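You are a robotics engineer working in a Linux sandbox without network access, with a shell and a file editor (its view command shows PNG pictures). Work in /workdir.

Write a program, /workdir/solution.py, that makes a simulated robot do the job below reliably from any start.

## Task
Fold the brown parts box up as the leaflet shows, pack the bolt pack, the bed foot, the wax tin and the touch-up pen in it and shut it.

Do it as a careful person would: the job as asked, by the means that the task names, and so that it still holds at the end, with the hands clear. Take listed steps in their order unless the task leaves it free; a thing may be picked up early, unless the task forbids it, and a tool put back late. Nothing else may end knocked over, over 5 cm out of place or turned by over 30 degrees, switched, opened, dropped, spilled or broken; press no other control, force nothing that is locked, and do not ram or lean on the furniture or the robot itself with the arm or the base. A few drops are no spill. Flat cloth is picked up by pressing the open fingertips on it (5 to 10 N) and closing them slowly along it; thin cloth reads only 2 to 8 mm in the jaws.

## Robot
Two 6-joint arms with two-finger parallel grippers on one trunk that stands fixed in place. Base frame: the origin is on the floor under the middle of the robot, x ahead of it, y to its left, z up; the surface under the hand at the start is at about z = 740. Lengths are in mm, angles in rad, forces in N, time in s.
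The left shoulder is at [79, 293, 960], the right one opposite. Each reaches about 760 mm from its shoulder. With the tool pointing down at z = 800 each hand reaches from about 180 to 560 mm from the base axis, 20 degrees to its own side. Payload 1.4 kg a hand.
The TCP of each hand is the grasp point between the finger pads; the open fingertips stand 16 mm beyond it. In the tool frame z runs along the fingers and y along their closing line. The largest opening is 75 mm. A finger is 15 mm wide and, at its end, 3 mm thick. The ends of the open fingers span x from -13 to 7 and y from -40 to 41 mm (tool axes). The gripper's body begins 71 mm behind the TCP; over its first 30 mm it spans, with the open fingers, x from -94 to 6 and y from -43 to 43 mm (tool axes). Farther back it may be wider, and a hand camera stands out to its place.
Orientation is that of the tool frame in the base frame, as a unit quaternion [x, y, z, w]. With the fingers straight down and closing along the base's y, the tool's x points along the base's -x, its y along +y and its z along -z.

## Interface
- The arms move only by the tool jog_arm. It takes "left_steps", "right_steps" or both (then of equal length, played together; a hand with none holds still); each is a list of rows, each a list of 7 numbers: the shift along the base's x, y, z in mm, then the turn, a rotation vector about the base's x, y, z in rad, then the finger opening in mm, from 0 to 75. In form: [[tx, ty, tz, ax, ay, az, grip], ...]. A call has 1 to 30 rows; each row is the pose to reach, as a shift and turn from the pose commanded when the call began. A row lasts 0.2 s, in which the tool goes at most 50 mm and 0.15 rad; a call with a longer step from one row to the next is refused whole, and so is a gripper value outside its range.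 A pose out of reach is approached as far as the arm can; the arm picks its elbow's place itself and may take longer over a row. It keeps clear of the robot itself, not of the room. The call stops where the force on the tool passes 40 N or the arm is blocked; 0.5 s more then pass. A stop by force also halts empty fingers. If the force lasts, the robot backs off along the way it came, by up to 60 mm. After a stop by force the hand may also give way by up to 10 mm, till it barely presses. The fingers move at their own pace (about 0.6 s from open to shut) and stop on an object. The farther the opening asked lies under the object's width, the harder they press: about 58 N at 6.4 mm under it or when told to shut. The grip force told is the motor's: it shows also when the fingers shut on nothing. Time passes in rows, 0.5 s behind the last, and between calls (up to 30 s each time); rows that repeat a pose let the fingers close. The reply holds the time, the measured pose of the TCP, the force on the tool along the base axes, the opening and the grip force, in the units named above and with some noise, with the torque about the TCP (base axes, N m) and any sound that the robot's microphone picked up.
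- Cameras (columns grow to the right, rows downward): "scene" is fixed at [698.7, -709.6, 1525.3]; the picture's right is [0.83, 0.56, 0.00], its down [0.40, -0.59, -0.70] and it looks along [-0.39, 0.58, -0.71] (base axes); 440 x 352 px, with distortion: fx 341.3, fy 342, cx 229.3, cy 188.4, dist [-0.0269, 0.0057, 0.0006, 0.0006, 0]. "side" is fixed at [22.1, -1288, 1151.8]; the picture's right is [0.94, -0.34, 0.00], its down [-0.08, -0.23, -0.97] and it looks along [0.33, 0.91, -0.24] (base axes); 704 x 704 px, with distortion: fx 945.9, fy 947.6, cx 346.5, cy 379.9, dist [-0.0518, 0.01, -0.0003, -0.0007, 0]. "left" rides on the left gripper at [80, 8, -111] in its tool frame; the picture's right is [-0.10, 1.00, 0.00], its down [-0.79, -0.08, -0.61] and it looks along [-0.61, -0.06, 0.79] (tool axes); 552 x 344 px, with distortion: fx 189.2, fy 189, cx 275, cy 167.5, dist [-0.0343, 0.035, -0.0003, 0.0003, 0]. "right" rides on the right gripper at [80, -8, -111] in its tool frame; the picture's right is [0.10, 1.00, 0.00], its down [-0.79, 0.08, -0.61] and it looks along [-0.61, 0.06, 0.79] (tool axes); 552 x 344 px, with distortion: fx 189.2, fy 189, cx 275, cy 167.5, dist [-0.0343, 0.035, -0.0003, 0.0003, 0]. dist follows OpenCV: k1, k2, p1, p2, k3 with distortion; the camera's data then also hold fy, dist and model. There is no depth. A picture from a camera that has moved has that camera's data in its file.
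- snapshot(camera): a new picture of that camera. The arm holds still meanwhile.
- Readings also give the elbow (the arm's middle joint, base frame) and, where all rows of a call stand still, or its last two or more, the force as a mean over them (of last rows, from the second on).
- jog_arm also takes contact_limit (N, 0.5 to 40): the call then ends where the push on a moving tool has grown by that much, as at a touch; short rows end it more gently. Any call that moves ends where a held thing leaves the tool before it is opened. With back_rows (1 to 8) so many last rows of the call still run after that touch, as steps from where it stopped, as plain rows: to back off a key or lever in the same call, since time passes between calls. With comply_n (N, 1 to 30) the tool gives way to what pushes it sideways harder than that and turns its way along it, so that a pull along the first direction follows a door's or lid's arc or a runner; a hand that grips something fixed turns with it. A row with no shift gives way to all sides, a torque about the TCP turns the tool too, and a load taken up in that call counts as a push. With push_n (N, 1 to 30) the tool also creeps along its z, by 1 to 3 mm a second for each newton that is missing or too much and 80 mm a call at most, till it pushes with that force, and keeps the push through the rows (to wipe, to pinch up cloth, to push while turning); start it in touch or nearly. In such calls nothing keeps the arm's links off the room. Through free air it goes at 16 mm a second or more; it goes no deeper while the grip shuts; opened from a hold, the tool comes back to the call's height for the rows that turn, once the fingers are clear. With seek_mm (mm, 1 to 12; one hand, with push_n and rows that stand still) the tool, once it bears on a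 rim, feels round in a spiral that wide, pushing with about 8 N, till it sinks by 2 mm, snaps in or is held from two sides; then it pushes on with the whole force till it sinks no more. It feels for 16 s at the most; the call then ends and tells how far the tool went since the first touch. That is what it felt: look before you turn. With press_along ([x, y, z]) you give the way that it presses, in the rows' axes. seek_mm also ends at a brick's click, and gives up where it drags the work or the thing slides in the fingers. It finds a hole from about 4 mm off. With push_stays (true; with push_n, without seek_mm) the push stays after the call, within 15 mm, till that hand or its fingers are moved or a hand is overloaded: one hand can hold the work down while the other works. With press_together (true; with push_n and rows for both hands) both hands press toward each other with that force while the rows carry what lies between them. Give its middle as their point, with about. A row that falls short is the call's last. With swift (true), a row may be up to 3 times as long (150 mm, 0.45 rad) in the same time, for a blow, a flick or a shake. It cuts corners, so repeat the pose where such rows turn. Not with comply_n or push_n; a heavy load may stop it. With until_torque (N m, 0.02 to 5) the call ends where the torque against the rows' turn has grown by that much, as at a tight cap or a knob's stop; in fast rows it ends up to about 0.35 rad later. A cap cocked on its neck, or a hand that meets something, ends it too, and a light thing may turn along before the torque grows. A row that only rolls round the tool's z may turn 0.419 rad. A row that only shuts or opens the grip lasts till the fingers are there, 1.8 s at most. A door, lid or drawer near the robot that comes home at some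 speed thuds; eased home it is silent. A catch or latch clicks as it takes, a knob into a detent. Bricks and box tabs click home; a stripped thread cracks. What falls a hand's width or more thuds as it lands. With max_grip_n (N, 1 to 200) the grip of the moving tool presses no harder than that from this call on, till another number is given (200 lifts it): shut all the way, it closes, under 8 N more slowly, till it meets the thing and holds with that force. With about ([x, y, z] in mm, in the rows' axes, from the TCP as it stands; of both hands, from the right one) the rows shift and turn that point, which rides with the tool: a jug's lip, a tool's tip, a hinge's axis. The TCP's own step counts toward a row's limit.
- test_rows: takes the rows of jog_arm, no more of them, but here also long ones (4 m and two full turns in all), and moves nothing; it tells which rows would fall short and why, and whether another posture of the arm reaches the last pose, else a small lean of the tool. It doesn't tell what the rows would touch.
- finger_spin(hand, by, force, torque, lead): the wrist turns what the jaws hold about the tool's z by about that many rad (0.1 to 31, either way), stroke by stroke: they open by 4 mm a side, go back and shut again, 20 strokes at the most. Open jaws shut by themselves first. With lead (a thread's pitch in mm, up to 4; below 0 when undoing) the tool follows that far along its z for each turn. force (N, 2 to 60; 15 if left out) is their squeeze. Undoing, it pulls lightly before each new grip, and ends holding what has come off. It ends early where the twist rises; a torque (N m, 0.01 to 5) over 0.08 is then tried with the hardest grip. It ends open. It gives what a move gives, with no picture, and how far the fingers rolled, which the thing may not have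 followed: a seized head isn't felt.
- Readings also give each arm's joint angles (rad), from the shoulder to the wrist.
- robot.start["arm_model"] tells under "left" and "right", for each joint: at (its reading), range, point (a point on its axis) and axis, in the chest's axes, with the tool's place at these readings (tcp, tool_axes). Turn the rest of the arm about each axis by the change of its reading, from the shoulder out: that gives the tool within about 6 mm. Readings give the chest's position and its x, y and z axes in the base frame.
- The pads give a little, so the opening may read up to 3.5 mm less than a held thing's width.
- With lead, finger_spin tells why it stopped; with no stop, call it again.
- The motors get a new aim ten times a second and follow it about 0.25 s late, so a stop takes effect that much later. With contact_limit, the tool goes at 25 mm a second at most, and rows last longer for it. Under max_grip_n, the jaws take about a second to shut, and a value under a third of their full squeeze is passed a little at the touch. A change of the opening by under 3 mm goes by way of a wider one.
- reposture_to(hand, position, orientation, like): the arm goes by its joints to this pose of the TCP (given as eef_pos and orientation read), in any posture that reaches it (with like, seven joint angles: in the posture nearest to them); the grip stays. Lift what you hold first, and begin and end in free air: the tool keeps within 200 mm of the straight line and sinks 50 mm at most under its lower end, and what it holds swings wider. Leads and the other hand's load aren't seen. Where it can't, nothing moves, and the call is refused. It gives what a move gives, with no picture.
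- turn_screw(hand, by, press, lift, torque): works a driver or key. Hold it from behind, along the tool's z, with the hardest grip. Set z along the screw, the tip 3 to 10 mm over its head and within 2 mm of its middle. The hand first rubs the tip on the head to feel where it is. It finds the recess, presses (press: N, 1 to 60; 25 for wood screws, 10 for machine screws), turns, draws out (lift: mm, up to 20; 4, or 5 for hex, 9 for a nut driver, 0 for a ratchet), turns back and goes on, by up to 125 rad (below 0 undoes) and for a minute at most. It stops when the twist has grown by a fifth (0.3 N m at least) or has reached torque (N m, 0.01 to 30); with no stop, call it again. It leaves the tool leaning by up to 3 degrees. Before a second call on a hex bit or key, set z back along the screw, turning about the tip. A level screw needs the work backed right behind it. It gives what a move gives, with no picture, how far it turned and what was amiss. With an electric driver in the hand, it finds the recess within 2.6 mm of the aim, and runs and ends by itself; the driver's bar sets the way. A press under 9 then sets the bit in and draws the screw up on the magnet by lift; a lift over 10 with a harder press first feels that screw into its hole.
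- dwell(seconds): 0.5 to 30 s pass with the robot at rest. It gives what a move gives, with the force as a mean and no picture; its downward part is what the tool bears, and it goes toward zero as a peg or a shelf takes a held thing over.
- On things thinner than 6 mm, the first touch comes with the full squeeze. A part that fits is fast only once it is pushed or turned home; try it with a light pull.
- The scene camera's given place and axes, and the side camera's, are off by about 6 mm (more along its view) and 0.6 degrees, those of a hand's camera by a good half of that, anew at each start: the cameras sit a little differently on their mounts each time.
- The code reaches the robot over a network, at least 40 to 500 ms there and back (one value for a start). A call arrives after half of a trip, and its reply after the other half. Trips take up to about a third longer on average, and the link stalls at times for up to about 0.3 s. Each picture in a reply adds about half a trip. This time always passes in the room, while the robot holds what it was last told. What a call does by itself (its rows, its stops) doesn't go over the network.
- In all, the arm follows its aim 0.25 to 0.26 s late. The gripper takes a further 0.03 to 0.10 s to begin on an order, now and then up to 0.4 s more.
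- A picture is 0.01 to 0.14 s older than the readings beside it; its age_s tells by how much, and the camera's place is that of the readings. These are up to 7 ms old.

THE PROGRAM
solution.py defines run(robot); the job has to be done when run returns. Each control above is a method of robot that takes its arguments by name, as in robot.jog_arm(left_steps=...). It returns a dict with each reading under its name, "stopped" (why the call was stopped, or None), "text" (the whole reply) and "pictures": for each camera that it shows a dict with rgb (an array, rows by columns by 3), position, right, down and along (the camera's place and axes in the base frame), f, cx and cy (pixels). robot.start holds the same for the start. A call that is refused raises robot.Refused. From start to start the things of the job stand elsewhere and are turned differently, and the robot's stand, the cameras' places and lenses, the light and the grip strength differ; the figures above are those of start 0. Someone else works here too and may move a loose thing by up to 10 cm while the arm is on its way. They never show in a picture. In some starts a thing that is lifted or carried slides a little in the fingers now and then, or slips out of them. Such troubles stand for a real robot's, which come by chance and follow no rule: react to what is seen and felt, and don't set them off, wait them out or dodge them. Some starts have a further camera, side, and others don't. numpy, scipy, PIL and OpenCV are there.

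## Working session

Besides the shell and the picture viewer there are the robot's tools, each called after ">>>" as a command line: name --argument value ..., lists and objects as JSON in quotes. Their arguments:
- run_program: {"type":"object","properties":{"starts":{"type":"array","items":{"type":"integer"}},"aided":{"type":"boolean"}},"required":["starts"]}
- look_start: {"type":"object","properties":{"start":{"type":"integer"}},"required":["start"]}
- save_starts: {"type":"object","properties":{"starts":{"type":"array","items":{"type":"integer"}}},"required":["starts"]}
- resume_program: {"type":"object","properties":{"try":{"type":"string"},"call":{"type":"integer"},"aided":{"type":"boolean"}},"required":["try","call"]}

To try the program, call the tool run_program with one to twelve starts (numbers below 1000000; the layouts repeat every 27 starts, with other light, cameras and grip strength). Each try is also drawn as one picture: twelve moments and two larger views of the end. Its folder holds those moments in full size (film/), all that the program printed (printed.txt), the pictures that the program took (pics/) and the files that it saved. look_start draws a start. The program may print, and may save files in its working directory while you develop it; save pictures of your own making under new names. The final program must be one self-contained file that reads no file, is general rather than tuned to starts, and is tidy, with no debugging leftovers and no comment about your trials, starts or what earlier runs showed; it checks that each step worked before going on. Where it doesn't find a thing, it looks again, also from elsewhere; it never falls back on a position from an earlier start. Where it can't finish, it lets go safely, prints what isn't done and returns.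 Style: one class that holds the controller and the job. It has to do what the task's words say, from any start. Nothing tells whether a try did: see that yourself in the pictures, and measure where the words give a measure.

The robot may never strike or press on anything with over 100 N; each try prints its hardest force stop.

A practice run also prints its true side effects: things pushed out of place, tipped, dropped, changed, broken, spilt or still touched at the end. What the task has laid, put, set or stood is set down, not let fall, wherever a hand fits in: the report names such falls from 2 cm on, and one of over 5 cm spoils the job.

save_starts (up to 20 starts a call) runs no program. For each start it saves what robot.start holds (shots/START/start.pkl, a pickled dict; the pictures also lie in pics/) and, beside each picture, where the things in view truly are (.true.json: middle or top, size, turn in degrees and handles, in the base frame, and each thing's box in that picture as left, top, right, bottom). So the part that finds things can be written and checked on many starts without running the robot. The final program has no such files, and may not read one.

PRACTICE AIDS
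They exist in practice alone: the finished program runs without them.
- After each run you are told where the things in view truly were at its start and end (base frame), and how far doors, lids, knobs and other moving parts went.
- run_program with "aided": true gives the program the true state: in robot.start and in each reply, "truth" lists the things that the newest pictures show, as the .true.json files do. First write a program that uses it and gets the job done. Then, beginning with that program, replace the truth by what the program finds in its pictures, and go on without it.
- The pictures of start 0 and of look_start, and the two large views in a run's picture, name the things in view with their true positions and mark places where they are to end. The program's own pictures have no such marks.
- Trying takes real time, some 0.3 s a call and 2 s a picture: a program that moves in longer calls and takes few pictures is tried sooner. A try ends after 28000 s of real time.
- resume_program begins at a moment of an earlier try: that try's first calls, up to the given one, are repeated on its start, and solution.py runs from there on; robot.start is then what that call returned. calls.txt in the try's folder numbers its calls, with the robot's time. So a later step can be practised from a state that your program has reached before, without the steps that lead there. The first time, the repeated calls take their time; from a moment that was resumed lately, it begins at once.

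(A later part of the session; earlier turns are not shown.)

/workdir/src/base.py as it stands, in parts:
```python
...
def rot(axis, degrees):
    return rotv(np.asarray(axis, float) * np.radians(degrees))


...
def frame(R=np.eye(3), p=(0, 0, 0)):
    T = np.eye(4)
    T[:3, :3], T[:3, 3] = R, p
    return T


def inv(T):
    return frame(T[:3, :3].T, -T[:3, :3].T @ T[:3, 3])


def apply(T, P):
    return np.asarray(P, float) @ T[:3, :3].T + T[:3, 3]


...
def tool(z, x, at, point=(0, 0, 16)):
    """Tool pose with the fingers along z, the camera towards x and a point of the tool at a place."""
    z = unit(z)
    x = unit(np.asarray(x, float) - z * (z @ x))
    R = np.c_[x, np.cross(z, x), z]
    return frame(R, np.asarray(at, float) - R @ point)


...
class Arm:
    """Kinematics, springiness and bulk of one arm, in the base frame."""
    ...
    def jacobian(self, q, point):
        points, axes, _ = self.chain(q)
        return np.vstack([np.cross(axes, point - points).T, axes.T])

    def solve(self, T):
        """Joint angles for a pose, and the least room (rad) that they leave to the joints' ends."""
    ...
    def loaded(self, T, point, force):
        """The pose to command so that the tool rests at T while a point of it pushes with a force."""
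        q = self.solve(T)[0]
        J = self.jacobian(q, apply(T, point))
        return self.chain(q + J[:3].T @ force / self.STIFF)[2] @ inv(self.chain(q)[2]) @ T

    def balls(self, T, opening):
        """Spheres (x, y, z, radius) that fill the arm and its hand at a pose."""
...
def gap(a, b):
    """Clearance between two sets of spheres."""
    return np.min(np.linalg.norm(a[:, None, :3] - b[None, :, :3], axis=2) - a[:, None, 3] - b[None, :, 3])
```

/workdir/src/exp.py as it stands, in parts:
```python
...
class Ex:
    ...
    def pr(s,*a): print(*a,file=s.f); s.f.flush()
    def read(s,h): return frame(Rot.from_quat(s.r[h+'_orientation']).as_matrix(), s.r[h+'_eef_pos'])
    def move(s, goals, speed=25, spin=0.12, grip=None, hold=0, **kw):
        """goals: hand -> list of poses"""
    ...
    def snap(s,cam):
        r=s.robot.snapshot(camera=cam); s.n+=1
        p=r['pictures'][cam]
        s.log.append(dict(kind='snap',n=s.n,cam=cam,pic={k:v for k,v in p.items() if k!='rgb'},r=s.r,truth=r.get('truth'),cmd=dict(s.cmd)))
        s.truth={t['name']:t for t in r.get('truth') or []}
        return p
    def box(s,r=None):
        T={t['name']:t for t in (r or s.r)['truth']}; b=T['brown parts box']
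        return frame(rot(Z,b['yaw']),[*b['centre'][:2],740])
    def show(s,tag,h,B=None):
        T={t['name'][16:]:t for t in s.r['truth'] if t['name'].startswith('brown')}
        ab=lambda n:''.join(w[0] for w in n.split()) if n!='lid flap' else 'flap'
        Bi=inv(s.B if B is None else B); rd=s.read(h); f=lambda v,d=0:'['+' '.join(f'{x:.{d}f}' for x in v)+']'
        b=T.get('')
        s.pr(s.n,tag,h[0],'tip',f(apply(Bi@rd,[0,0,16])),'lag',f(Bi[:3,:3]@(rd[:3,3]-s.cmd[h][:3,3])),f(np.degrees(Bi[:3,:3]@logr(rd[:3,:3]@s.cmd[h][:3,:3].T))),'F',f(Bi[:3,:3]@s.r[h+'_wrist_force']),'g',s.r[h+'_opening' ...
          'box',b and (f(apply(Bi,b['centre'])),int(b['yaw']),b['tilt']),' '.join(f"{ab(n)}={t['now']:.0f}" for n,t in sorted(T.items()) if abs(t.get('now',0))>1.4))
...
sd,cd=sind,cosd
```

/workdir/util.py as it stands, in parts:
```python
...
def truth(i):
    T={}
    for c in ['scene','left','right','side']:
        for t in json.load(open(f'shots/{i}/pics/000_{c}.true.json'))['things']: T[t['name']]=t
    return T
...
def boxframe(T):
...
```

```bash
cd /workdir && ls && cat src/base.py && cat src/exp.py
```

```text
cal1.py
cal2.py
cal5.pkl
e1.py
e2.py
e3.py
e4.py
e5.py
last.sh
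pics
runs
shots
solution.py
src
start0
templ.npy
util.py
v
import numpy as np
import cv2
from scipy.spatial.transform import Rotation as Rot
from scipy.optimize import least_squares

HANDS = ("left", "right")
X, Y, Z = np.eye(3)
DOWN = np.diag([-1.0, 1.0, -1.0])
TABLE = 740.0


def unit(v):
    v = np.asarray(v, float)
    return v / np.linalg.norm(v, axis=-1, keepdims=True)


def rotv(v):
    """Matrix of a rotation vector."""
    return cv2.Rodrigues(np.asarray(v, float))[0]


def rot(axis, degrees):
    return rotv(np.asarray(axis, float) * np.radians(degrees))


def logr(R):
    return Rot.from_matrix(R).as_rotvec()


def frame(R=np.eye(3), p=(0, 0, 0)):
    T = np.eye(4)
    T[:3, :3], T[:3, 3] = R, p
    return T


def inv(T):
    return frame(T[:3, :3].T, -T[:3, :3].T @ T[:3, 3])


def apply(T, P):
    return np.asarray(P, float) @ T[:3, :3].T + T[:3, 3]


def about(point, axis, degrees):
    R = rot(axis, degrees)
    return frame(R, np.asarray(point, float) - R @ point)


def blend(A, B, s):
    return frame(rotv(s * logr(B[:3, :3] @ A[:3, :3].T)) @ A[:3, :3], (1 - s) * A[:3, 3] + s * B[:3, 3])


def wrap(a):
    return (a + np.pi) % (2 * np.pi) - np.pi


def sind(a):
    return np.sin(np.radians(a))


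def cosd(a):
    return np.cos(np.radians(a))


def tool(z, x, at, point=(0, 0, 16)):
    """Tool pose with the fingers along z, the camera towards x and a point of the tool at a place."""
    z = unit(z)
    x = unit(np.asarray(x, float) - z * (z @ x))
    R = np.c_[x, np.cross(z, x), z]
    return frame(R, np.asarray(at, float) - R @ point)


def hand_balls(opening):
    """Spheres (x, y, z, radius) that fill the gripper and its camera, in the tool's frame."""
    finger = [(3, 2, 13, 3), (-5, 2, 13, 3), (2, 3, 3, 4), (-12, 3, 3, 4), (1, 4, -9, 5), (-11, 4, -9, 5),
              (-22, 4, -9, 5), (0, 6, -22, 7), (-16, 6, -22, 7), (-31, 6, -22, 7), (-3, 9, -37, 10),
              (-22, 9, -37, 10), (-42, 9, -37, 10), (-6, 13, -56, 14), (-32, 13, -56, 14),
              (-58, 13, -56, 14), (-83, 13, -61, 14)]
    balls = [(x, s * (y + opening / 2), z, r) for s in (1, -1) for x, y, z, r in finger]
    balls += [(x, y, -76, 17) for x in (-8, -44, -80) for y in (-30, 0, 30)]
    balls += [(-44, 0, z, 31) for z in (-105, -135, -165, -190)]
    balls += [(-82, 0, -97, 18), (10, 0, -122, 10), (35, 0, -122, 10), (60, 0, -122, 12), (88, 0, -120, 25)]
    return np.array(balls, float)


class Arm:
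    """Kinematics, springiness and bulk of one arm, in the base frame."""
    USED = [0, 1, 3, 4, 5, 6]
    LEVEL = np.array([0, 0, np.pi / 2, 0, np.pi / 2, 0])
    STIFF = np.array([80, 80, 80, 10, 10, 10]) * 1e3

    def __init__(self, model, chest):
        self.q0 = np.array(model["at"])[self.USED]
        self.range = np.array(model["range"])[self.USED]
        self.point = np.array(model["point"])[self.USED] + chest
        self.axis = unit(np.array(model["axis"])[self.USED])
        axes = Rot.from_matrix(np.array(model["tool_axes"]).T).as_matrix()
        self.tool0 = frame(axes, np.array(model["tcp"]) + chest)
        self.point, self.axis, self.tool0 = self.chain(self.LEVEL)
        self.q0 = self.LEVEL
        self.point[4, 2] = self.point[5, 2]

    def chain(self, q):
        """Joint points, joint axes and the tool's pose at these joint angles."""
        R, t, points, axes = np.eye(3), np.zeros(3), [], []
        for p, a, d in zip(self.point, self.axis, q - self.q0):
            points.append(R @ p + t)
            axes.append(R @ a)
            R = R @ rotv(a * d)
            t = points[-1] - R @ p
        return np.array(points), np.array(axes), frame(R, t) @ self.tool0

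    def jacobian(self, q, point):
        points, axes, _ = self.chain(q)
        return np.vstack([np.cross(axes, point - points).T, axes.T])

    def solve(self, T):
        """Joint angles for a pose, and the least room (rad) that they leave to the joints' ends."""
        P, A = self.point, self.axis
        w = apply(T @ inv(self.tool0), P[4]) - P[0]
        azimuth = np.arctan2(w[1], w[0])
        M = rotv(-azimuth * Z) @ T[:3, :3] @ self.tool0[:3, :3].T
        pitch, swing = np.arctan2(-M[2, 0], M[0, 0]), np.arcsin(np.clip(M[1, 0], -1, 1))
        roll = np.arctan2(-M[1, 2], M[1, 1])
        link = P[4, 0] - P[3, 0]
        out = np.hypot(w[0], w[1]) - link * np.cos(pitch) - (P[1, 0] - P[0, 0])
        up = w[2] + P[0, 2] - P[1, 2] + link * np.sin(pitch)
        a, b, c = P[2, 2] - P[1, 2], np.linalg.norm(P[3] - P[2]), np.hypot(out, up)
        cosine = (c * c - a * a - b * b) / (2 * a * b)
        bend = np.arccos(np.clip(cosine, -1, 1))
        q2 = np.arctan2(out, up) - np.arctan2(b * np.sin(bend), a + b * np.cos(bend))
        q3 = bend + np.arctan2(P[3, 2] - P[2, 2], P[3, 0] - P[2, 0])
        q = np.array([azimuth * A[0, 2], q2, q3, wrap(pitch - q2 - q3 + np.pi / 2),
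                      np.pi / 2 + swing * A[4, 2], roll * A[5, 0]])
        room = min(np.min(q - self.range[:, 0]), np.min(self.range[:, 1] - q), (a + b - c) / 100)
        return q, room

    def loaded(self, T, point, force):
        """The pose to command so that the tool rests at T while a point of it pushes with a force."""
        q = self.solve(T)[0]
        J = self.jacobian(q, apply(T, point))
        return self.chain(q + J[:3].T @ force / self.STIFF)[2] @ inv(self.chain(q)[2]) @ T

    def balls(self, T, opening):
        """Spheres (x, y, z, radius) that fill the arm and its hand at a pose."""
        P, A, _ = self.chain(self.solve(T)[0])
        hand = hand_balls(opening)
        links = [[*(P[1] + s * (P[2] - P[1])), 42] for s in np.linspace(0.4, 1, 4)]
        links += [[*(P[2] + s * (P[3] - P[2])), 42] for s in np.linspace(0.15, 1, 7)]
        links += [[*(P[4] + 66 * A[4] * self.axis[4, 2]), 47]]
        return np.vstack([np.c_[apply(T, hand[:, :3]), hand[:, 3]], links])


def gap(a, b):
    """Clearance between two sets of spheres."""
    return np.min(np.linalg.norm(a[:, None, :3] - b[None, :, :3], axis=2) - a[:, None, 3] - b[None, :, 3])
import pickle, time
class Ex:
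    def __init__(s, robot):
        s.robot=robot; s.r=robot.start; s.log=[]; s.n=0
        s.cmd={h:s.read(h) for h in HANDS}; s.grip={h:s.r[h+'_opening'] for h in HANDS}
        s.arm={h:Arm(s.r['arm_model'][h],np.array([0,0,960.])) for h in HANDS}
        s.f=open('log.txt','w')
    def pr(s,*a): print(*a,file=s.f); s.f.flush()
    def read(s,h): return frame(Rot.from_quat(s.r[h+'_orientation']).as_matrix(), s.r[h+'_eef_pos'])
    def move(s, goals, speed=25, spin=0.12, grip=None, hold=0, **kw):
        """goals: hand -> list of poses"""
        goals={h:([g] if isinstance(g,np.ndarray) else list(g)) for h,g in goals.items()}
        grip={h:np.atleast_1d(grip[h] if grip and h in grip else s.grip[h]) for h in goals}; gr={h:[] for h in goals}
        rows={h:[] for h in goals}; last={h:s.cmd[h] for h in goals}
        for k in range(max(map(len,goals.values()))):
            nxt={h:g[min(k,len(g)-1)] for h,g in goals.items()}
            n=max(1,int(np.ceil(max(max(np.linalg.norm(nxt[h][:3,3]-last[h][:3,3])/speed,np.linalg.norm(logr(nxt[h][:3,:3]@last[h][:3,:3].T))/spin) for h in goals))))
            for h in goals: rows[h]+=[blend(last[h],nxt[h],(i+1)/n) for i in range(n)]
            for h in goals: s.grip[h]=grip[h][min(k,len(grip[h])-1)]; gr[h]+=[s.grip[h]]*n
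            last=nxt
        for h in goals: rows[h]+=[last[h]]*hold; gr[h]+=[s.grip[h]]*hold
        N=len(rows[h])
        for i in range(0,N,30):
            a={h+'_steps':[[*map(float,T[:3,3]-s.cmd[h][:3,3]),*map(float,logr(T[:3,:3]@s.cmd[h][:3,:3].T)),float(np.clip(g,0,75))] for T,g in zip(rows[h][i:i+30],gr[h][i:i+30])] for h in goals}
            s.r=s.robot.jog_arm(**a,**kw); s.n+=1
            for h in goals: s.cmd[h]=rows[h][i:i+30][-1]
            s.log.append(dict(kind='move',n=s.n,r=s.r,cmd=dict(s.cmd)))
            extra=[l for l in s.r['text'].split('\n') if not l.startswith(('left_','right_','chest','time_s','left joints','right joints','stops so far'))]
            if extra: s.pr('  !!',s.n,extra)
            if s.r['stopped'] or 'out of reach' in s.r['text']:
                for h in goals: s.cmd[h]=s.read(h)
    def snap(s,cam):
        r=s.robot.snapshot(camera=cam); s.n+=1
        p=r['pictures'][cam]
        s.log.append(dict(kind='snap',n=s.n,cam=cam,pic={k:v for k,v in p.items() if k!='rgb'},r=s.r,truth=r.get('truth'),cmd=dict(s.cmd)))
        s.truth={t['name']:t for t in r.get('truth') or []}
        return p
    def box(s,r=None):
        T={t['name']:t for t in (r or s.r)['truth']}; b=T['brown parts box']
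        return frame(rot(Z,b['yaw']),[*b['centre'][:2],740])
    def show(s,tag,h,B=None):
        T={t['name'][16:]:t for t in s.r['truth'] if t['name'].startswith('brown')}
        ab=lambda n:''.join(w[0] for w in n.split()) if n!='lid flap' else 'flap'
        Bi=inv(s.B if B is None else B); rd=s.read(h); f=lambda v,d=0:'['+' '.join(f'{x:.{d}f}' for x in v)+']'
        b=T.get('')
        s.pr(s.n,tag,h[0],'tip',f(apply(Bi@rd,[0,0,16])),'lag',f(Bi[:3,:3]@(rd[:3,3]-s.cmd[h][:3,3])),f(np.degrees(Bi[:3,:3]@logr(rd[:3,:3]@s.cmd[h][:3,:3].T))),'F',f(Bi[:3,:3]@s.r[h+'_wrist_force']),'g',s.r[h+'_opening'],round(s.r[h+'_grip_force']),
          'box',b and (f(apply(Bi,b['centre'])),int(b['yaw']),b['tilt']),' '.join(f"{ab(n)}={t['now']:.0f}" for n,t in sorted(T.items()) if abs(t.get('now',0))>1.4))
    def save(s):
        pickle.dump(dict(log=s.log,start={k:v for k,v in s.robot.start.items() if k!='pictures'}),open('log.pkl','wb'))
def run(robot):
    e=Ex(robot)
    try: main(e)
    finally: e.save()

sd,cd=sind,cosd
```

```bash
cd /workdir && cat e5.py && cat e3.py && cat util.py && cat last.sh
```

```text
def main(e):
    e.B=B=e.box(); h='left'; A=e.arm
    H=lambda z:B@tool([0,.5,-1],[-1,-.5,0],[-78,-75,z])
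    e.move({'right':[H(60),H(10)]},grip={'right':0}); e.move({'right':[H(0),A['right'].loaded(H(3),[0,0,16],-25*Z)]},speed=6); e.show('hold','right')
    def P(lean,g,x,z,F=(0,0,0),y=50):
        pt=(0,g/2,16); T=B@rotB@tool([sd(lean),0,-cd(lean)],Y,[0,0,0],(0,-g/2,16)); T[:3,3]+=B[:3,:3]@[-x,y,z]
        assert A[h].solve(T)[1]>0,(lean,g,x,z)
        return A[h].loaded(T,(0,-g/2,16),B[:3,:3]@np.array(F,float))
    def ang():
        T={t['name'][16:]:t for t in e.r['truth']}; return T['left side']['now'],T['']['tilt']
    def st(tag):
        p=apply(inv(B)@e.read(h),[0,-g/2,16]); q=np.array(e.r[h+'_joint angles'])[Arm.USED]
        J=A[h].jacobian(q,apply(e.read(h),[0,-g/2,16]))[:3]; C=J@(J/Arm.STIFF).T
        F=B[:3,:3].T@np.linalg.solve(C,J@(A[h].solve(e.cmd[h])[0]-q))
        e.pr(f' {e.n} {tag} x{-p[0]:.1f} z{p[2]:.1f} F{F[0]:.1f},{F[2]:.1f} a{ang()}')
    for lean,g,side in ((10,40,0),(30,40,0),(50,40,0),(66,75,0),(30,40,20),(45,0,0)):
        e.B=B=e.box(); rotB=frame(rot(X,-side))
        e.pr('trial',lean,g,side,'gap',round(gap(A[h].balls(P(lean,g,140,0),g),A['right'].balls(H(3),0))))
        e.move({h:[P(lean,g,160,40),P(lean,g,155,10)]},grip={h:g}); e.snap(h)
        e.move({h:[P(lean,g,155,0,(0,0,-3))]},speed=6); st('down')
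        z0=apply(inv(B)@e.read(h),[0,-g/2,16])[2]
        e.move({h:[P(lean,g,143,z0,(7,0,-1.5))]},speed=6); st('in')
        for z,f in ((0,1),(2,2),(5,3),(9,4),(14,5)):
            e.move({h:[P(lean,g,143,z0+z,(7,0,f))]},speed=4); st(f'z{z}')
            if ang()[0]>12 or apply(inv(B)@e.read(h),[0,-g/2,16])[0]>-125: break
        e.snap(h)
        a=ang()[0]
        e.move({h:[P(lean,g,165,18)]},speed=8); st('out')
        if ang()[0]>1.5:
            e.move({h:[P(lean,g,165,60),P(30,g,128,60),P(30,g,128,3,(0,0,-12)),P(30,g,128,40)]},speed=10); st('flat')
def main(e):
    e.B=B=e.box(); h='right'; s=1; A=e.arm
    H=lambda z:B@tool([0,-.6,-1],[-1,.5,0],[-20,90,z])
    e.move({'left':[H(60),H(10)]},grip={'left':0}); e.move({'left':[H(0),A['left'].loaded(H(3),[0,0,16],-25*Z)]},speed=6); e.show('hold','left')
    def P(lean,g,x,z,F=(0,0,0),y=-70):
        pt=(0,-s*g/2,16); T=B@tool([s*sd(lean),0,-cd(lean)],-Y,[s*x,y,z],pt)
        assert A[h].solve(T)[1]>0,(lean,g,x,z)
        return A[h].loaded(T,pt,np.array(F,float))
    for lean,g in ((-7,75),(-16,75),(-14,0)):
        e.pr('gap',gap(A[h].balls(P(lean,g,140,0),g),A['left'].balls(H(3),0)))
        e.move({h:[P(lean,g,155,60),P(lean,g,155,10)]},grip={h:g}); e.snap(h)
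        e.move({h:[P(lean,g,155,0,(0,0,-4))]},speed=6); e.show(f'down {lean} {g}',h)
        e.move({h:[P(lean,g,143,0,(-3,0,-4))]},speed=6); e.show('in',h)
        e.move({h:[P(lean,g,143,0,(-7,0,-4))]},speed=6); e.show('in',h); e.snap(h)
        for z in (-2,0,2,4,6):
            e.move({h:[P(lean,g,143,max(z,0),(-7,0,z))]},speed=4); e.show(f'z{z}',h)
        e.snap(h)
        e.move({h:[P(lean,g,155,18)]},speed=8); e.show('out',h)
        T={t['name'][16:]:t for t in e.r['truth']}
        if T['right side']['now']>8: break
import numpy as np, cv2, json, pickle
def proj(c,P):
    P=np.asarray(P,float); d=P-np.asarray(c['position'])
    z=d@np.asarray(c['along']); x=d@np.asarray(c['right'])/z; y=d@np.asarray(c['down'])/z
    k1,k2,p1,p2,k3=c.get('dist',[0]*5); r2=x*x+y*y; f=1+k1*r2+k2*r2*r2+k3*r2**3
    xd=x*f+2*p1*x*y+p2*(r2+2*x*x); yd=y*f+p1*(r2+2*y*y)+2*p2*x*y
    u=c['f']*xd+c['cx']; v=c.get('fy',c['f'])*yd+c['cy']
    u=np.where(z>1,u,-1e4)
    return np.stack([u,v],-1)
def truth(i):
    T={}
    for c in ['scene','left','right','side']:
        for t in json.load(open(f'shots/{i}/pics/000_{c}.true.json'))['things']: T[t['name']]=t
    return T
def start(i): return pickle.load(open(f'shots/{i}/start.pkl','rb'))
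def boxframe(T):
    b=T['brown parts box']; c=np.array(b['centre'],float)
    ref={'lid flap':(0,351.7),'lid':(0,239.2),'inner wall':(0,-179.5),'wall top':(0,-151.2),'front wall':(0,-122.1),'back wall':(0,122.3),'left side':(-117.3,0),'right side':(117.3,0),'left lid wing':(-107.2,242.6),'right lid wing':(107.2,242.6),'left front ear':(-117,-122.5),'right front ear':(117,-122.5),'left back ear':(-117,121.7),'right back ear':(117,121.7)}
    A=[(0,0)];B=[c[:2]]
    for n,p in ref.items():
        if 'brown parts box '+n in T: A.append(p);B.append(T['brown parts box '+n]['centre'][:2])
    A=np.array(A,float);B=np.array(B,float);a=A-A.mean(0);bb=B-B.mean(0)
    th=np.arctan2((a[:,0]*bb[:,1]-a[:,1]*bb[:,0]).sum(),(a*bb).sum())
    R=np.array([[np.cos(th),-np.sin(th),0],[np.sin(th),np.cos(th),0],[0,0,1]])
    o=np.r_[B.mean(0)-R[:2,:2]@A.mean(0),740]
    return o,R
import sys,glob
exec(open('/workdir/src/base.py').read())
def loadrun(R):
    if isinstance(R,int): R=glob.glob(f'/workdir/runs/{R:03d}_*')[0]
    d=pickle.load(open(R+'/log.pkl','rb'))
    snaps=[l for l in d['log'] if l['kind']=='snap']
    files=sorted([f for f in glob.glob(R+'/pics/*.png')],key=lambda f:int(f.split('/')[-1].split('_')[0]))[-len(snaps):] if snaps else []
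    for l,f in zip(snaps,files):
        assert f.endswith(l['cam']+'.png'),(f,l['cam'])
        l['pic']['rgb']=cv2.imread(f)[...,::-1].copy(); l['file']=f
    d['snaps']=snaps
    return d
def readpose(r,h): return frame(Rot.from_quat(r[h+'_orientation']).as_matrix(), r[h+'_eef_pos'])
def sheet(ims,cols,name='v/a.png',scale=1):
    H=max(i.shape[0] for i in ims);W=max(i.shape[1] for i in ims)
    ims=[cv2.copyMakeBorder(i,0,H-i.shape[0],0,W-i.shape[1],0) for i in ims]
    ims+= [np.zeros_like(ims[0])]*(-len(ims)%cols)
    o=np.vstack([np.hstack(ims[r:r+cols]) for r in range(0,len(ims),cols)])
    if scale!=1: o=cv2.resize(o,None,fx=scale,fy=scale,interpolation=cv2.INTER_AREA if scale<1 else cv2.INTER_CUBIC)
    cv2.imwrite('/workdir/'+name,o[...,::-1])
#!/bin/bash
# print the log of the newest run and make a sheet of its pictures
R=$(ls -d runs/* | sort -V | tail -1); echo $R; cut -c1-260 $R/log.txt
python3 -c "
from util import *
d=loadrun('$R'); 
if d['snaps']: sheet([cv2.putText(l['pic']['rgb'].copy(),str(l['n']),(5,20),0,.6,(255,0,0),2) for l in d['snaps']][-12:],3)"
```

View /workdir/start0/pics/000_side.png

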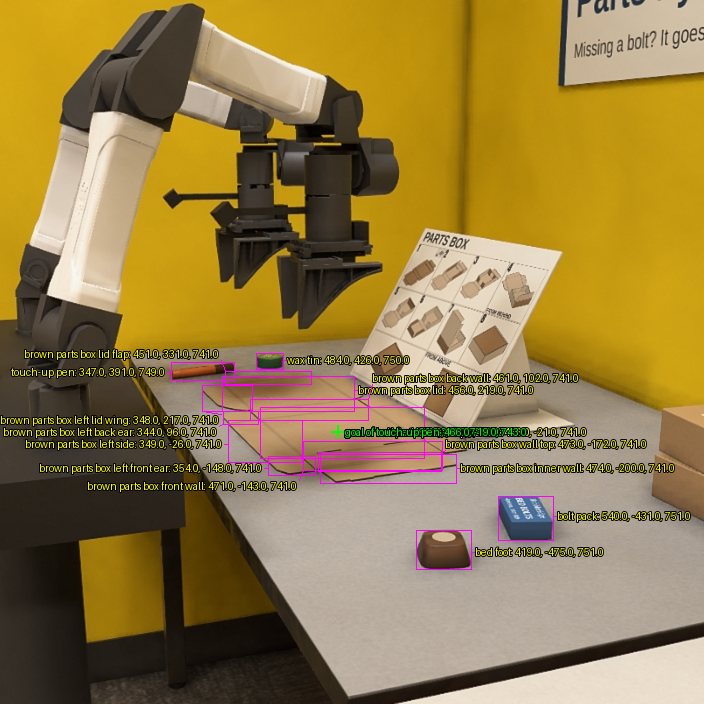

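```bash
cd /workdir && ls -la v runs && python3 -c "
from util import *
for i in range(27):
    T=truth(i); o,R=boxframe(T); b=T['brown parts box']
    L=[t for n,t in T.items() if 'leaflet' in n]
    print(i,o[:2].round(),round(np.degrees(np.arctan2(R[1,0],R[0,0]))),[ (n[:3],[round(x) for x in t['centre'][:2]],t.get('yaw')) for n,t in T.items() if not n.startswith(('brown','goal'))])
"; python3 -c "
import json
d=json.load(open('/workdir/shots/0/pics/000_scene.true.json'))
for t in d['things'][:16]: print(t)
print([k for k in d])"
```

```text
runs:
total 52
drwxr-xr-x 13 agent agent 4096 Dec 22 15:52 .
drwxr-xr-x  8 agent agent 4096 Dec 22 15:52 ..
drwxr-xr-x  4 agent agent 4096 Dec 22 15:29 003_start4
drwxr-xr-x  4 agent agent 4096 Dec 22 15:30 004_start4
drwxr-xr-x  4 agent agent 4096 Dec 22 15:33 005_start11
drwxr-xr-x  4 agent agent 4096 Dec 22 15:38 006_start20
drwxr-xr-x  4 agent agent 4096 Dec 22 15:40 007_start17
drwxr-xr-x  4 agent agent 4096 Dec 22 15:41 008_start17
drwxr-xr-x  4 agent agent 4096 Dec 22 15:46 009_start17
drwxr-xr-x  4 agent agent 4096 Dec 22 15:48 010_start17
drwxr-xr-x  4 agent agent 4096 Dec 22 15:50 011_start17
drwxr-xr-x  4 agent agent 4096 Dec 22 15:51 012_start17
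drwxr-xr-x  4 agent agent 4096 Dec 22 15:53 013_start13

v:
total 11824
drwxr-xr-x 2 agent agent    4096 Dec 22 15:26 .
drwxr-xr-x 8 agent agent    4096 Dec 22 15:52 ..
-rw-r--r-- 1 agent agent 3059569 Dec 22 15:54 a.png
-rw-r--r-- 1 agent agent 3836426 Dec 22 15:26 all0.png
-rw-r--r-- 1 agent agent 2531677 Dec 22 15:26 all1.png
-rw-r--r-- 1 agent agent 1166738 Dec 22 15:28 b.png
-rw-r--r-- 1 agent agent 1498018 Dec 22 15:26 c.png
0 [466. -21.] 2 [('bol', [540, -431], -109.0), ('bed', [419, -475], 164.0), ('wax', [484, 426], 46.0), ('tou', [347, 391], 100.0)]
1 [531. -17.] 28 [('bol', [497, -391], -147.0), ('bed', [743, -221], -111.0), ('wax', [528, 456], 70.0), ('tou', [390, 360], 94.0)]
2 [ 494. -125.] 15 [('bol', [472, -486], 157.0), ('bed', [326, -283], -158.0), ('wax', [566, 278], -16.0), ('tou', [409, 302], 92.0)]
3 [546.  -4.] 12 [('bol', [398, -280], -3.0), ('bed', [539, -370], -142.0), ('wax', [470, 543], -66.0), ('tou', [446, 433], 118.0)]
4 [484. -69.] 28 [('bol', [361, -354], 169.0), ('bed', [636, -308], 143.0), ('wax', [659, 95], 94.0), ('tou', [525, 301], 93.0)]
5 [477. -34.] 13 [('bol', [362, -337], -41.0), ('bed', [517, -426], -96.0), ('wax', [611, 311], -150.0), ('tou', [507, 395], 85.0)]
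6 [506.  59.] 168 [('bol', [591, -433], -99.0), ('bed', [360, -356], -140.0), ('wax', [599, 379], -69.0), ('tou', [385, 341], 127.0)]
7 [ 510. -180.] -12 [('bol', [777, -364], 168.0), ('bed', [554, -534], -45.0), ('wax', [598, 286], 89.0), ('tou', [492, 261], 84.0)]
8 [503.  -5.] 27 [('bol', [776, -351], 103.0), ('bed', [409, -373], 28.0), ('wax', [696, 442], -170.0), ('tou', [588, 345], 97.0)]
9 [318. -40.] 11 [('bol', [678, -277], 43.0), ('bed', [442, -299], 116.0), ('wax', [502, 324], -8.0), ('tou', [328, 436], 68.0)]
10 [ 478. -180.] -8 [('bol', [397, -425], 130.0), ('bed', [763, -470], -43.0), ('wax', [545, 379], -124.0), ('tou', [516, 283], 73.0)]
11 [492.  16.] 32 [('bol', [715, -306], 132.0), ('bed', [450, -399], 98.0), ('wax', [457, 510], -85.0), ('tou', [476, 415], 58.0)]
12 [ 401. -129.] -6 [('bol', [381, -455], -88.0), ('bed', [504, -456], 14.0), ('wax', [473, 306], 84.0), ('tou', [280, 379], 120.0)]
13 [497. -41.] -26 [('bol', [521, -368], -1.0), ('bed', [401, -446], -60.0), ('wax', [371, 194], -58.0), ('tou', [371, 299], 131.0)]
14 [429.  42.] -28 [('bol', [653, -380], -151.0), ('bed', [380, -330], -86.0), ('wax', [317, 284], -32.0), ('tou', [447, 448], 89.0)]
15 [ 464. -139.] -4 [('bol', [629, -333], -19.0), ('bed', [448, -510], 169.0), ('wax', [312, 259], -12.0), ('tou', [438, 349], 116.0)]
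16 [ 439. -171.] 33 [('bol', [529, -482], 102.0), ('bed', [314, -519], 11.0), ('wax', [417, 379], -57.0), ('tou', [365, 296], 105.0)]
17 [319. -80.] 0 [('bol', [261, -455], -179.0), ('bed', [555, -230], -174.0), ('wax', [555, 91], -40.0), ('tou', [295, 347], 89.0)]
18 [ 396. -133.] -25 [('bol', [665, -348], -105.0), ('bed', [546, -393], 45.0), ('wax', [514, 372], 107.0), ('tou', [422, 273], 99.0)]
19 [ 485. -220.] 22 [('bol', [538, -541], -25.0), ('bed', [438, -484], 154.0), ('wax', [364, 190], 124.0), ('tou', [562, 201], 74.0)]
20 [390.  10.] -5 [('bol', [640, -359], 83.0), ('bed', [376, -290], -102.0), ('wax', [506, 474], -141.0), ('tou', [358, 450], 121.0)]
21 [ 406. -161.] 14 [('bol', [598, -382], -116.0), ('bed', [464, -422], 81.0), ('wax', [578, 293], -156.0), ('tou', [339, 332], 105.0)]
22 [414.  -0.] 18 [('bol', [598, -339], -12.0), ('bed', [352, -385], 106.0), ('wax', [612, 327], -178.0), ('tou', [479, 389], 105.0)]
23 [507. -58.] 2 [('bol', [514, -434], -30.0), ('bed', [378, -322], 94.0), ('wax', [778, 403], -121.0), ('tou', [455, 452], 62.0)]
24 [506. -40.] 11 [('bol', [646, -363], -176.0), ('bed', [547, -297], -75.0), ('wax', [628, 372], -31.0), ('tou', [401, 402], 121.0)]
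25 [ 538. -177.] 15 [('bol', [634, -533], 111.0), ('bed', [366, -356], -28.0), ('wax', [551, 286], 28.0), ('tou', [531, 354], 91.0)]
26 [379. 116.] 162 [('bol', [659, -207], 8.0), ('bed', [482, -290], -94.0), ('wax', [345, 539], 41.0), ('tou', [382, 400], 122.0), ('sea', [790, -394], -94.0)]
{'name': 'brown parts box', 'centre': [466.0, -21.0, 741.0], 'size': [183.0, 193.0, 3.0], 'yaw': 3.0, 'tilt': 0, 'foot_top_z': [740.0, 743.0], 'box': [253, 174, 333, 238]}
{'name': 'bolt pack', 'centre': [540.0, -431.0, 751.0], 'size': [75.0, 45.0, 22.0], 'yaw': -109.0, 'tilt': 0, 'foot_top_z': [740.0, 762.0], 'box': [224, 307, 262, 346]}
{'name': 'brown parts box inside', 'top': [466.0, -19.0, 743.0], 'size': [156.0, 156.0], 'yaw': 3.0}
{'name': 'bed foot', 'centre': [419.0, -475.0, 751.0], 'size': [52.0, 52.0, 23.0], 'yaw': 164.0, 'tilt': 0, 'foot_top_z': [740.0, 763.0], 'box': [176, 301, 203, 329]}
{'name': 'wax tin', 'centre': [484.0, 426.0, 750.0], 'size': [52.0, 52.0, 20.0], 'yaw': 46.0, 'tilt': 0, 'foot_top_z': [740.0, 760.0], 'box': [343, 125, 358, 137]}
{'name': 'touch-up pen', 'centre': [347.0, 391.0, 749.0], 'size': [18.0, 17.0, 120.0], 'yaw': 100.0, 'tilt': 90, 'foot_top_z': [740.0, 757.0], 'box': [298, 119, 329, 130]}
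{'name': 'brown parts box left front ear', 'centre': [354.0, -148.0, 741.0], 'handles': [[366.0, -170.0, 741.0]], 'moves': 'turns', 'axis': [-1.0, -0.04, 0.0], 'pivot': [352.0, -119.0, 741.0], 'now': -0.0, 'shut_open': [90.0, 0.0], 'box': [232, 205, 252, 225]}
{'name': 'brown parts box left lid wing', 'centre': [348.0, 217.0, 741.0], 'handles': [[333.0, 228.0, 741.0]], 'moves': 'turns', 'axis': [-0.04, 1.0, 0.0], 'pivot': [369.0, 215.0, 741.0], 'now': 0.0, 'shut_open': [90.0, 0.0], 'box': [283, 138, 307, 165]}
{'name': 'brown parts box left back ear', 'centre': [344.0, 96.0, 741.0], 'handles': [[353.0, 118.0, 741.0]], 'moves': 'turns', 'axis': [1.0, 0.04, 0.0], 'pivot': [344.0, 67.0, 741.0], 'now': 0.0, 'shut_open': [90.0, 0.0], 'box': [267, 160, 286, 174]}
{'name': 'brown parts box lid', 'centre': [456.0, 219.0, 741.0], 'moves': 'turns', 'axis': [1.0, 0.04, 0.0], 'pivot': [460.0, 127.0, 741.0], 'now': 0.0, 'shut_open': [90.0, 0.0], 'box': [288, 138, 354, 184]}
{'name': 'brown parts box wall top', 'centre': [473.0, -172.0, 741.0], 'moves': 'turns', 'axis': [-1.0, -0.04, 0.0], 'pivot': [472.0, -168.0, 741.0], 'now': -0.0, 'shut_open': [90.0, 0.0], 'box': [244, 224, 302, 252]}
{'name': 'brown parts box inner wall', 'centre': [474.0, -200.0, 741.0], 'handles': [[475.0, -217.0, 741.0]], 'moves': 'turns', 'axis': [-1.0, -0.04, 0.0], 'pivot': [473.0, -175.0, 741.0], 'now': 0.0, 'shut_open': [90.0, 0.0], 'box': [236, 225, 301, 265]}
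{'name': 'brown parts box front wall', 'centre': [471.0, -143.0, 741.0], 'moves': 'turns', 'axis': [-1.0, -0.04, 0.0], 'pivot': [470.0, -117.0, 741.0], 'now': -0.0, 'shut_open': [90.0, 0.0], 'box': [243, 212, 310, 251]}
{'name': 'brown parts box back wall', 'centre': [461.0, 102.0, 741.0], 'moves': 'turns', 'axis': [1.0, 0.04, 0.0], 'pivot': [462.0, 76.0, 741.0], 'now': -0.0, 'shut_open': [90.0, 0.0], 'box': [280, 166, 338, 195]}
{'name': 'brown parts box left side', 'centre': [349.0, -26.0, 741.0], 'moves': 'turns', 'axis': [-0.04, 1.0, 0.0], 'pivot': [375.0, -24.0, 741.0], 'now': 0.0, 'shut_open': [90.0, 0.0], 'box': [238, 169, 280, 212]}
{'name': 'brown parts box lid flap', 'centre': [451.0, 331.0, 741.0], 'handles': [[450.0, 345.0, 741.0]], 'moves': 'turns', 'axis': [1.0, 0.04, 0.0], 'pivot': [452.0, 310.0, 741.0], 'now': 0.0, 'shut_open': [90.0, 0.0], 'box': [309, 133, 353, 153]}
['time_s', 'things']
```

```bash
cd /workdir && cat > e6.py <<'EOF'
def main(e):
    e.B=B=e.box(); h='left'; A=e.arm
    H=lambda z:B@tool([0,.5,-1],[-1,-.5,0],[-78,-75,z])
    e.move({'right':[H(60),H(10)]},grip={'right':0}); e.move({'right':[H(0),A['right'].loaded(H(3),[0,0,16],-25*Z)]},speed=6); e.show('hold','right')
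    def P(lean,g,x,z,F=(0,0,0),y=50):
        T=B@rotB@tool([sd(lean),0,-cd(lean)],Y,[0,0,0],(0,-g/2,16)); T[:3,3]+=B[:3,:3]@[-x,y,z]
        assert A[h].solve(T)[1]>0,(lean,g,x,z)
        return A[h].loaded(T,(0,-g/2,16),B[:3,:3]@np.array(F,float))
    def ang():
        T={t['name'][16:]:t for t in e.r['truth']}; return T['left side']['now'] if 'left side' in T else -1,T['']['tilt']
    def st(tag):
        p=apply(inv(B)@e.read(h),[0,-g/2,16]); q=np.array(e.r[h+'_joint angles'])[Arm.USED]
        J=A[h].jacobian(q,apply(e.read(h),[0,-g/2,16]))[:3]; C=J@(J/Arm.STIFF).T
        F=B[:3,:3].T@np.linalg.solve(C,J@(A[h].solve(e.cmd[h])[0]-q))
        e.pr(f' {e.n} {tag} x{-p[0]:.1f} z{p[2]:.1f} F{F[0]:.1f},{F[2]:.1f} a{ang()}')
        return -p[0],p[2]
    for lean,g,side in ((10,40,0),(30,40,0),(50,40,0),(0,40,0)):
        e.B=B=e.box(); rotB=frame(rot(X,-side))
        e.pr('trial',lean,g,side,'gap',round(gap(A[h].balls(P(lean,g,140,0),g),A['right'].balls(H(3),0))))
        e.move({h:[P(lean,g,160,40),P(lean,g,155,10)]},grip={h:g}); e.snap(h)
        e.move({h:[P(lean,g,155,0,(0,0,-4))]},speed=6); x,z0=st('down')
        e.move({h:[P(lean,g,143,z0,(3,0,-3))]},speed=6); x0,_=st('in')
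        e.move({h:[P(lean,g,143,z0,(6,0,-3))]},speed=6); x0,_=st('in')
        e.move({h:[P(lean,g,x0,z0,(10,0,-3))]},speed=6); x0,z0=st('in'); e.snap(h)
        for a,f in ((0,1),(3,2),(7,3),(12,3),(20,3),(30,3),(40,3),(50,3),(60,3)):
            N=10
            e.move({h:[P(lean,g,x0-51.5*(1-cd(a)),z0+51.5*sd(a),(N*cd(a)+f*sd(a),0,f*cd(a)-N*sd(a)))]},speed=4); x,z=st(f'a{a}')
            if z-z0>8 and ang()[0]<3: break
        e.snap(h)
        e.move({h:[P(lean,g,x+15,z+15),P(lean,g,165,60)]},speed=8); st('out')
        if ang()[0]>1.5:
            e.move({h:[P(lean,g,165,70),P(30,g,115,70),P(30,g,128,3,(0,0,-12)),P(30,g,128,40)]},speed=10); st('flat')
EOF
cat src/base.py src/exp.py e6.py > solution.py
```

```text
(no output)
```

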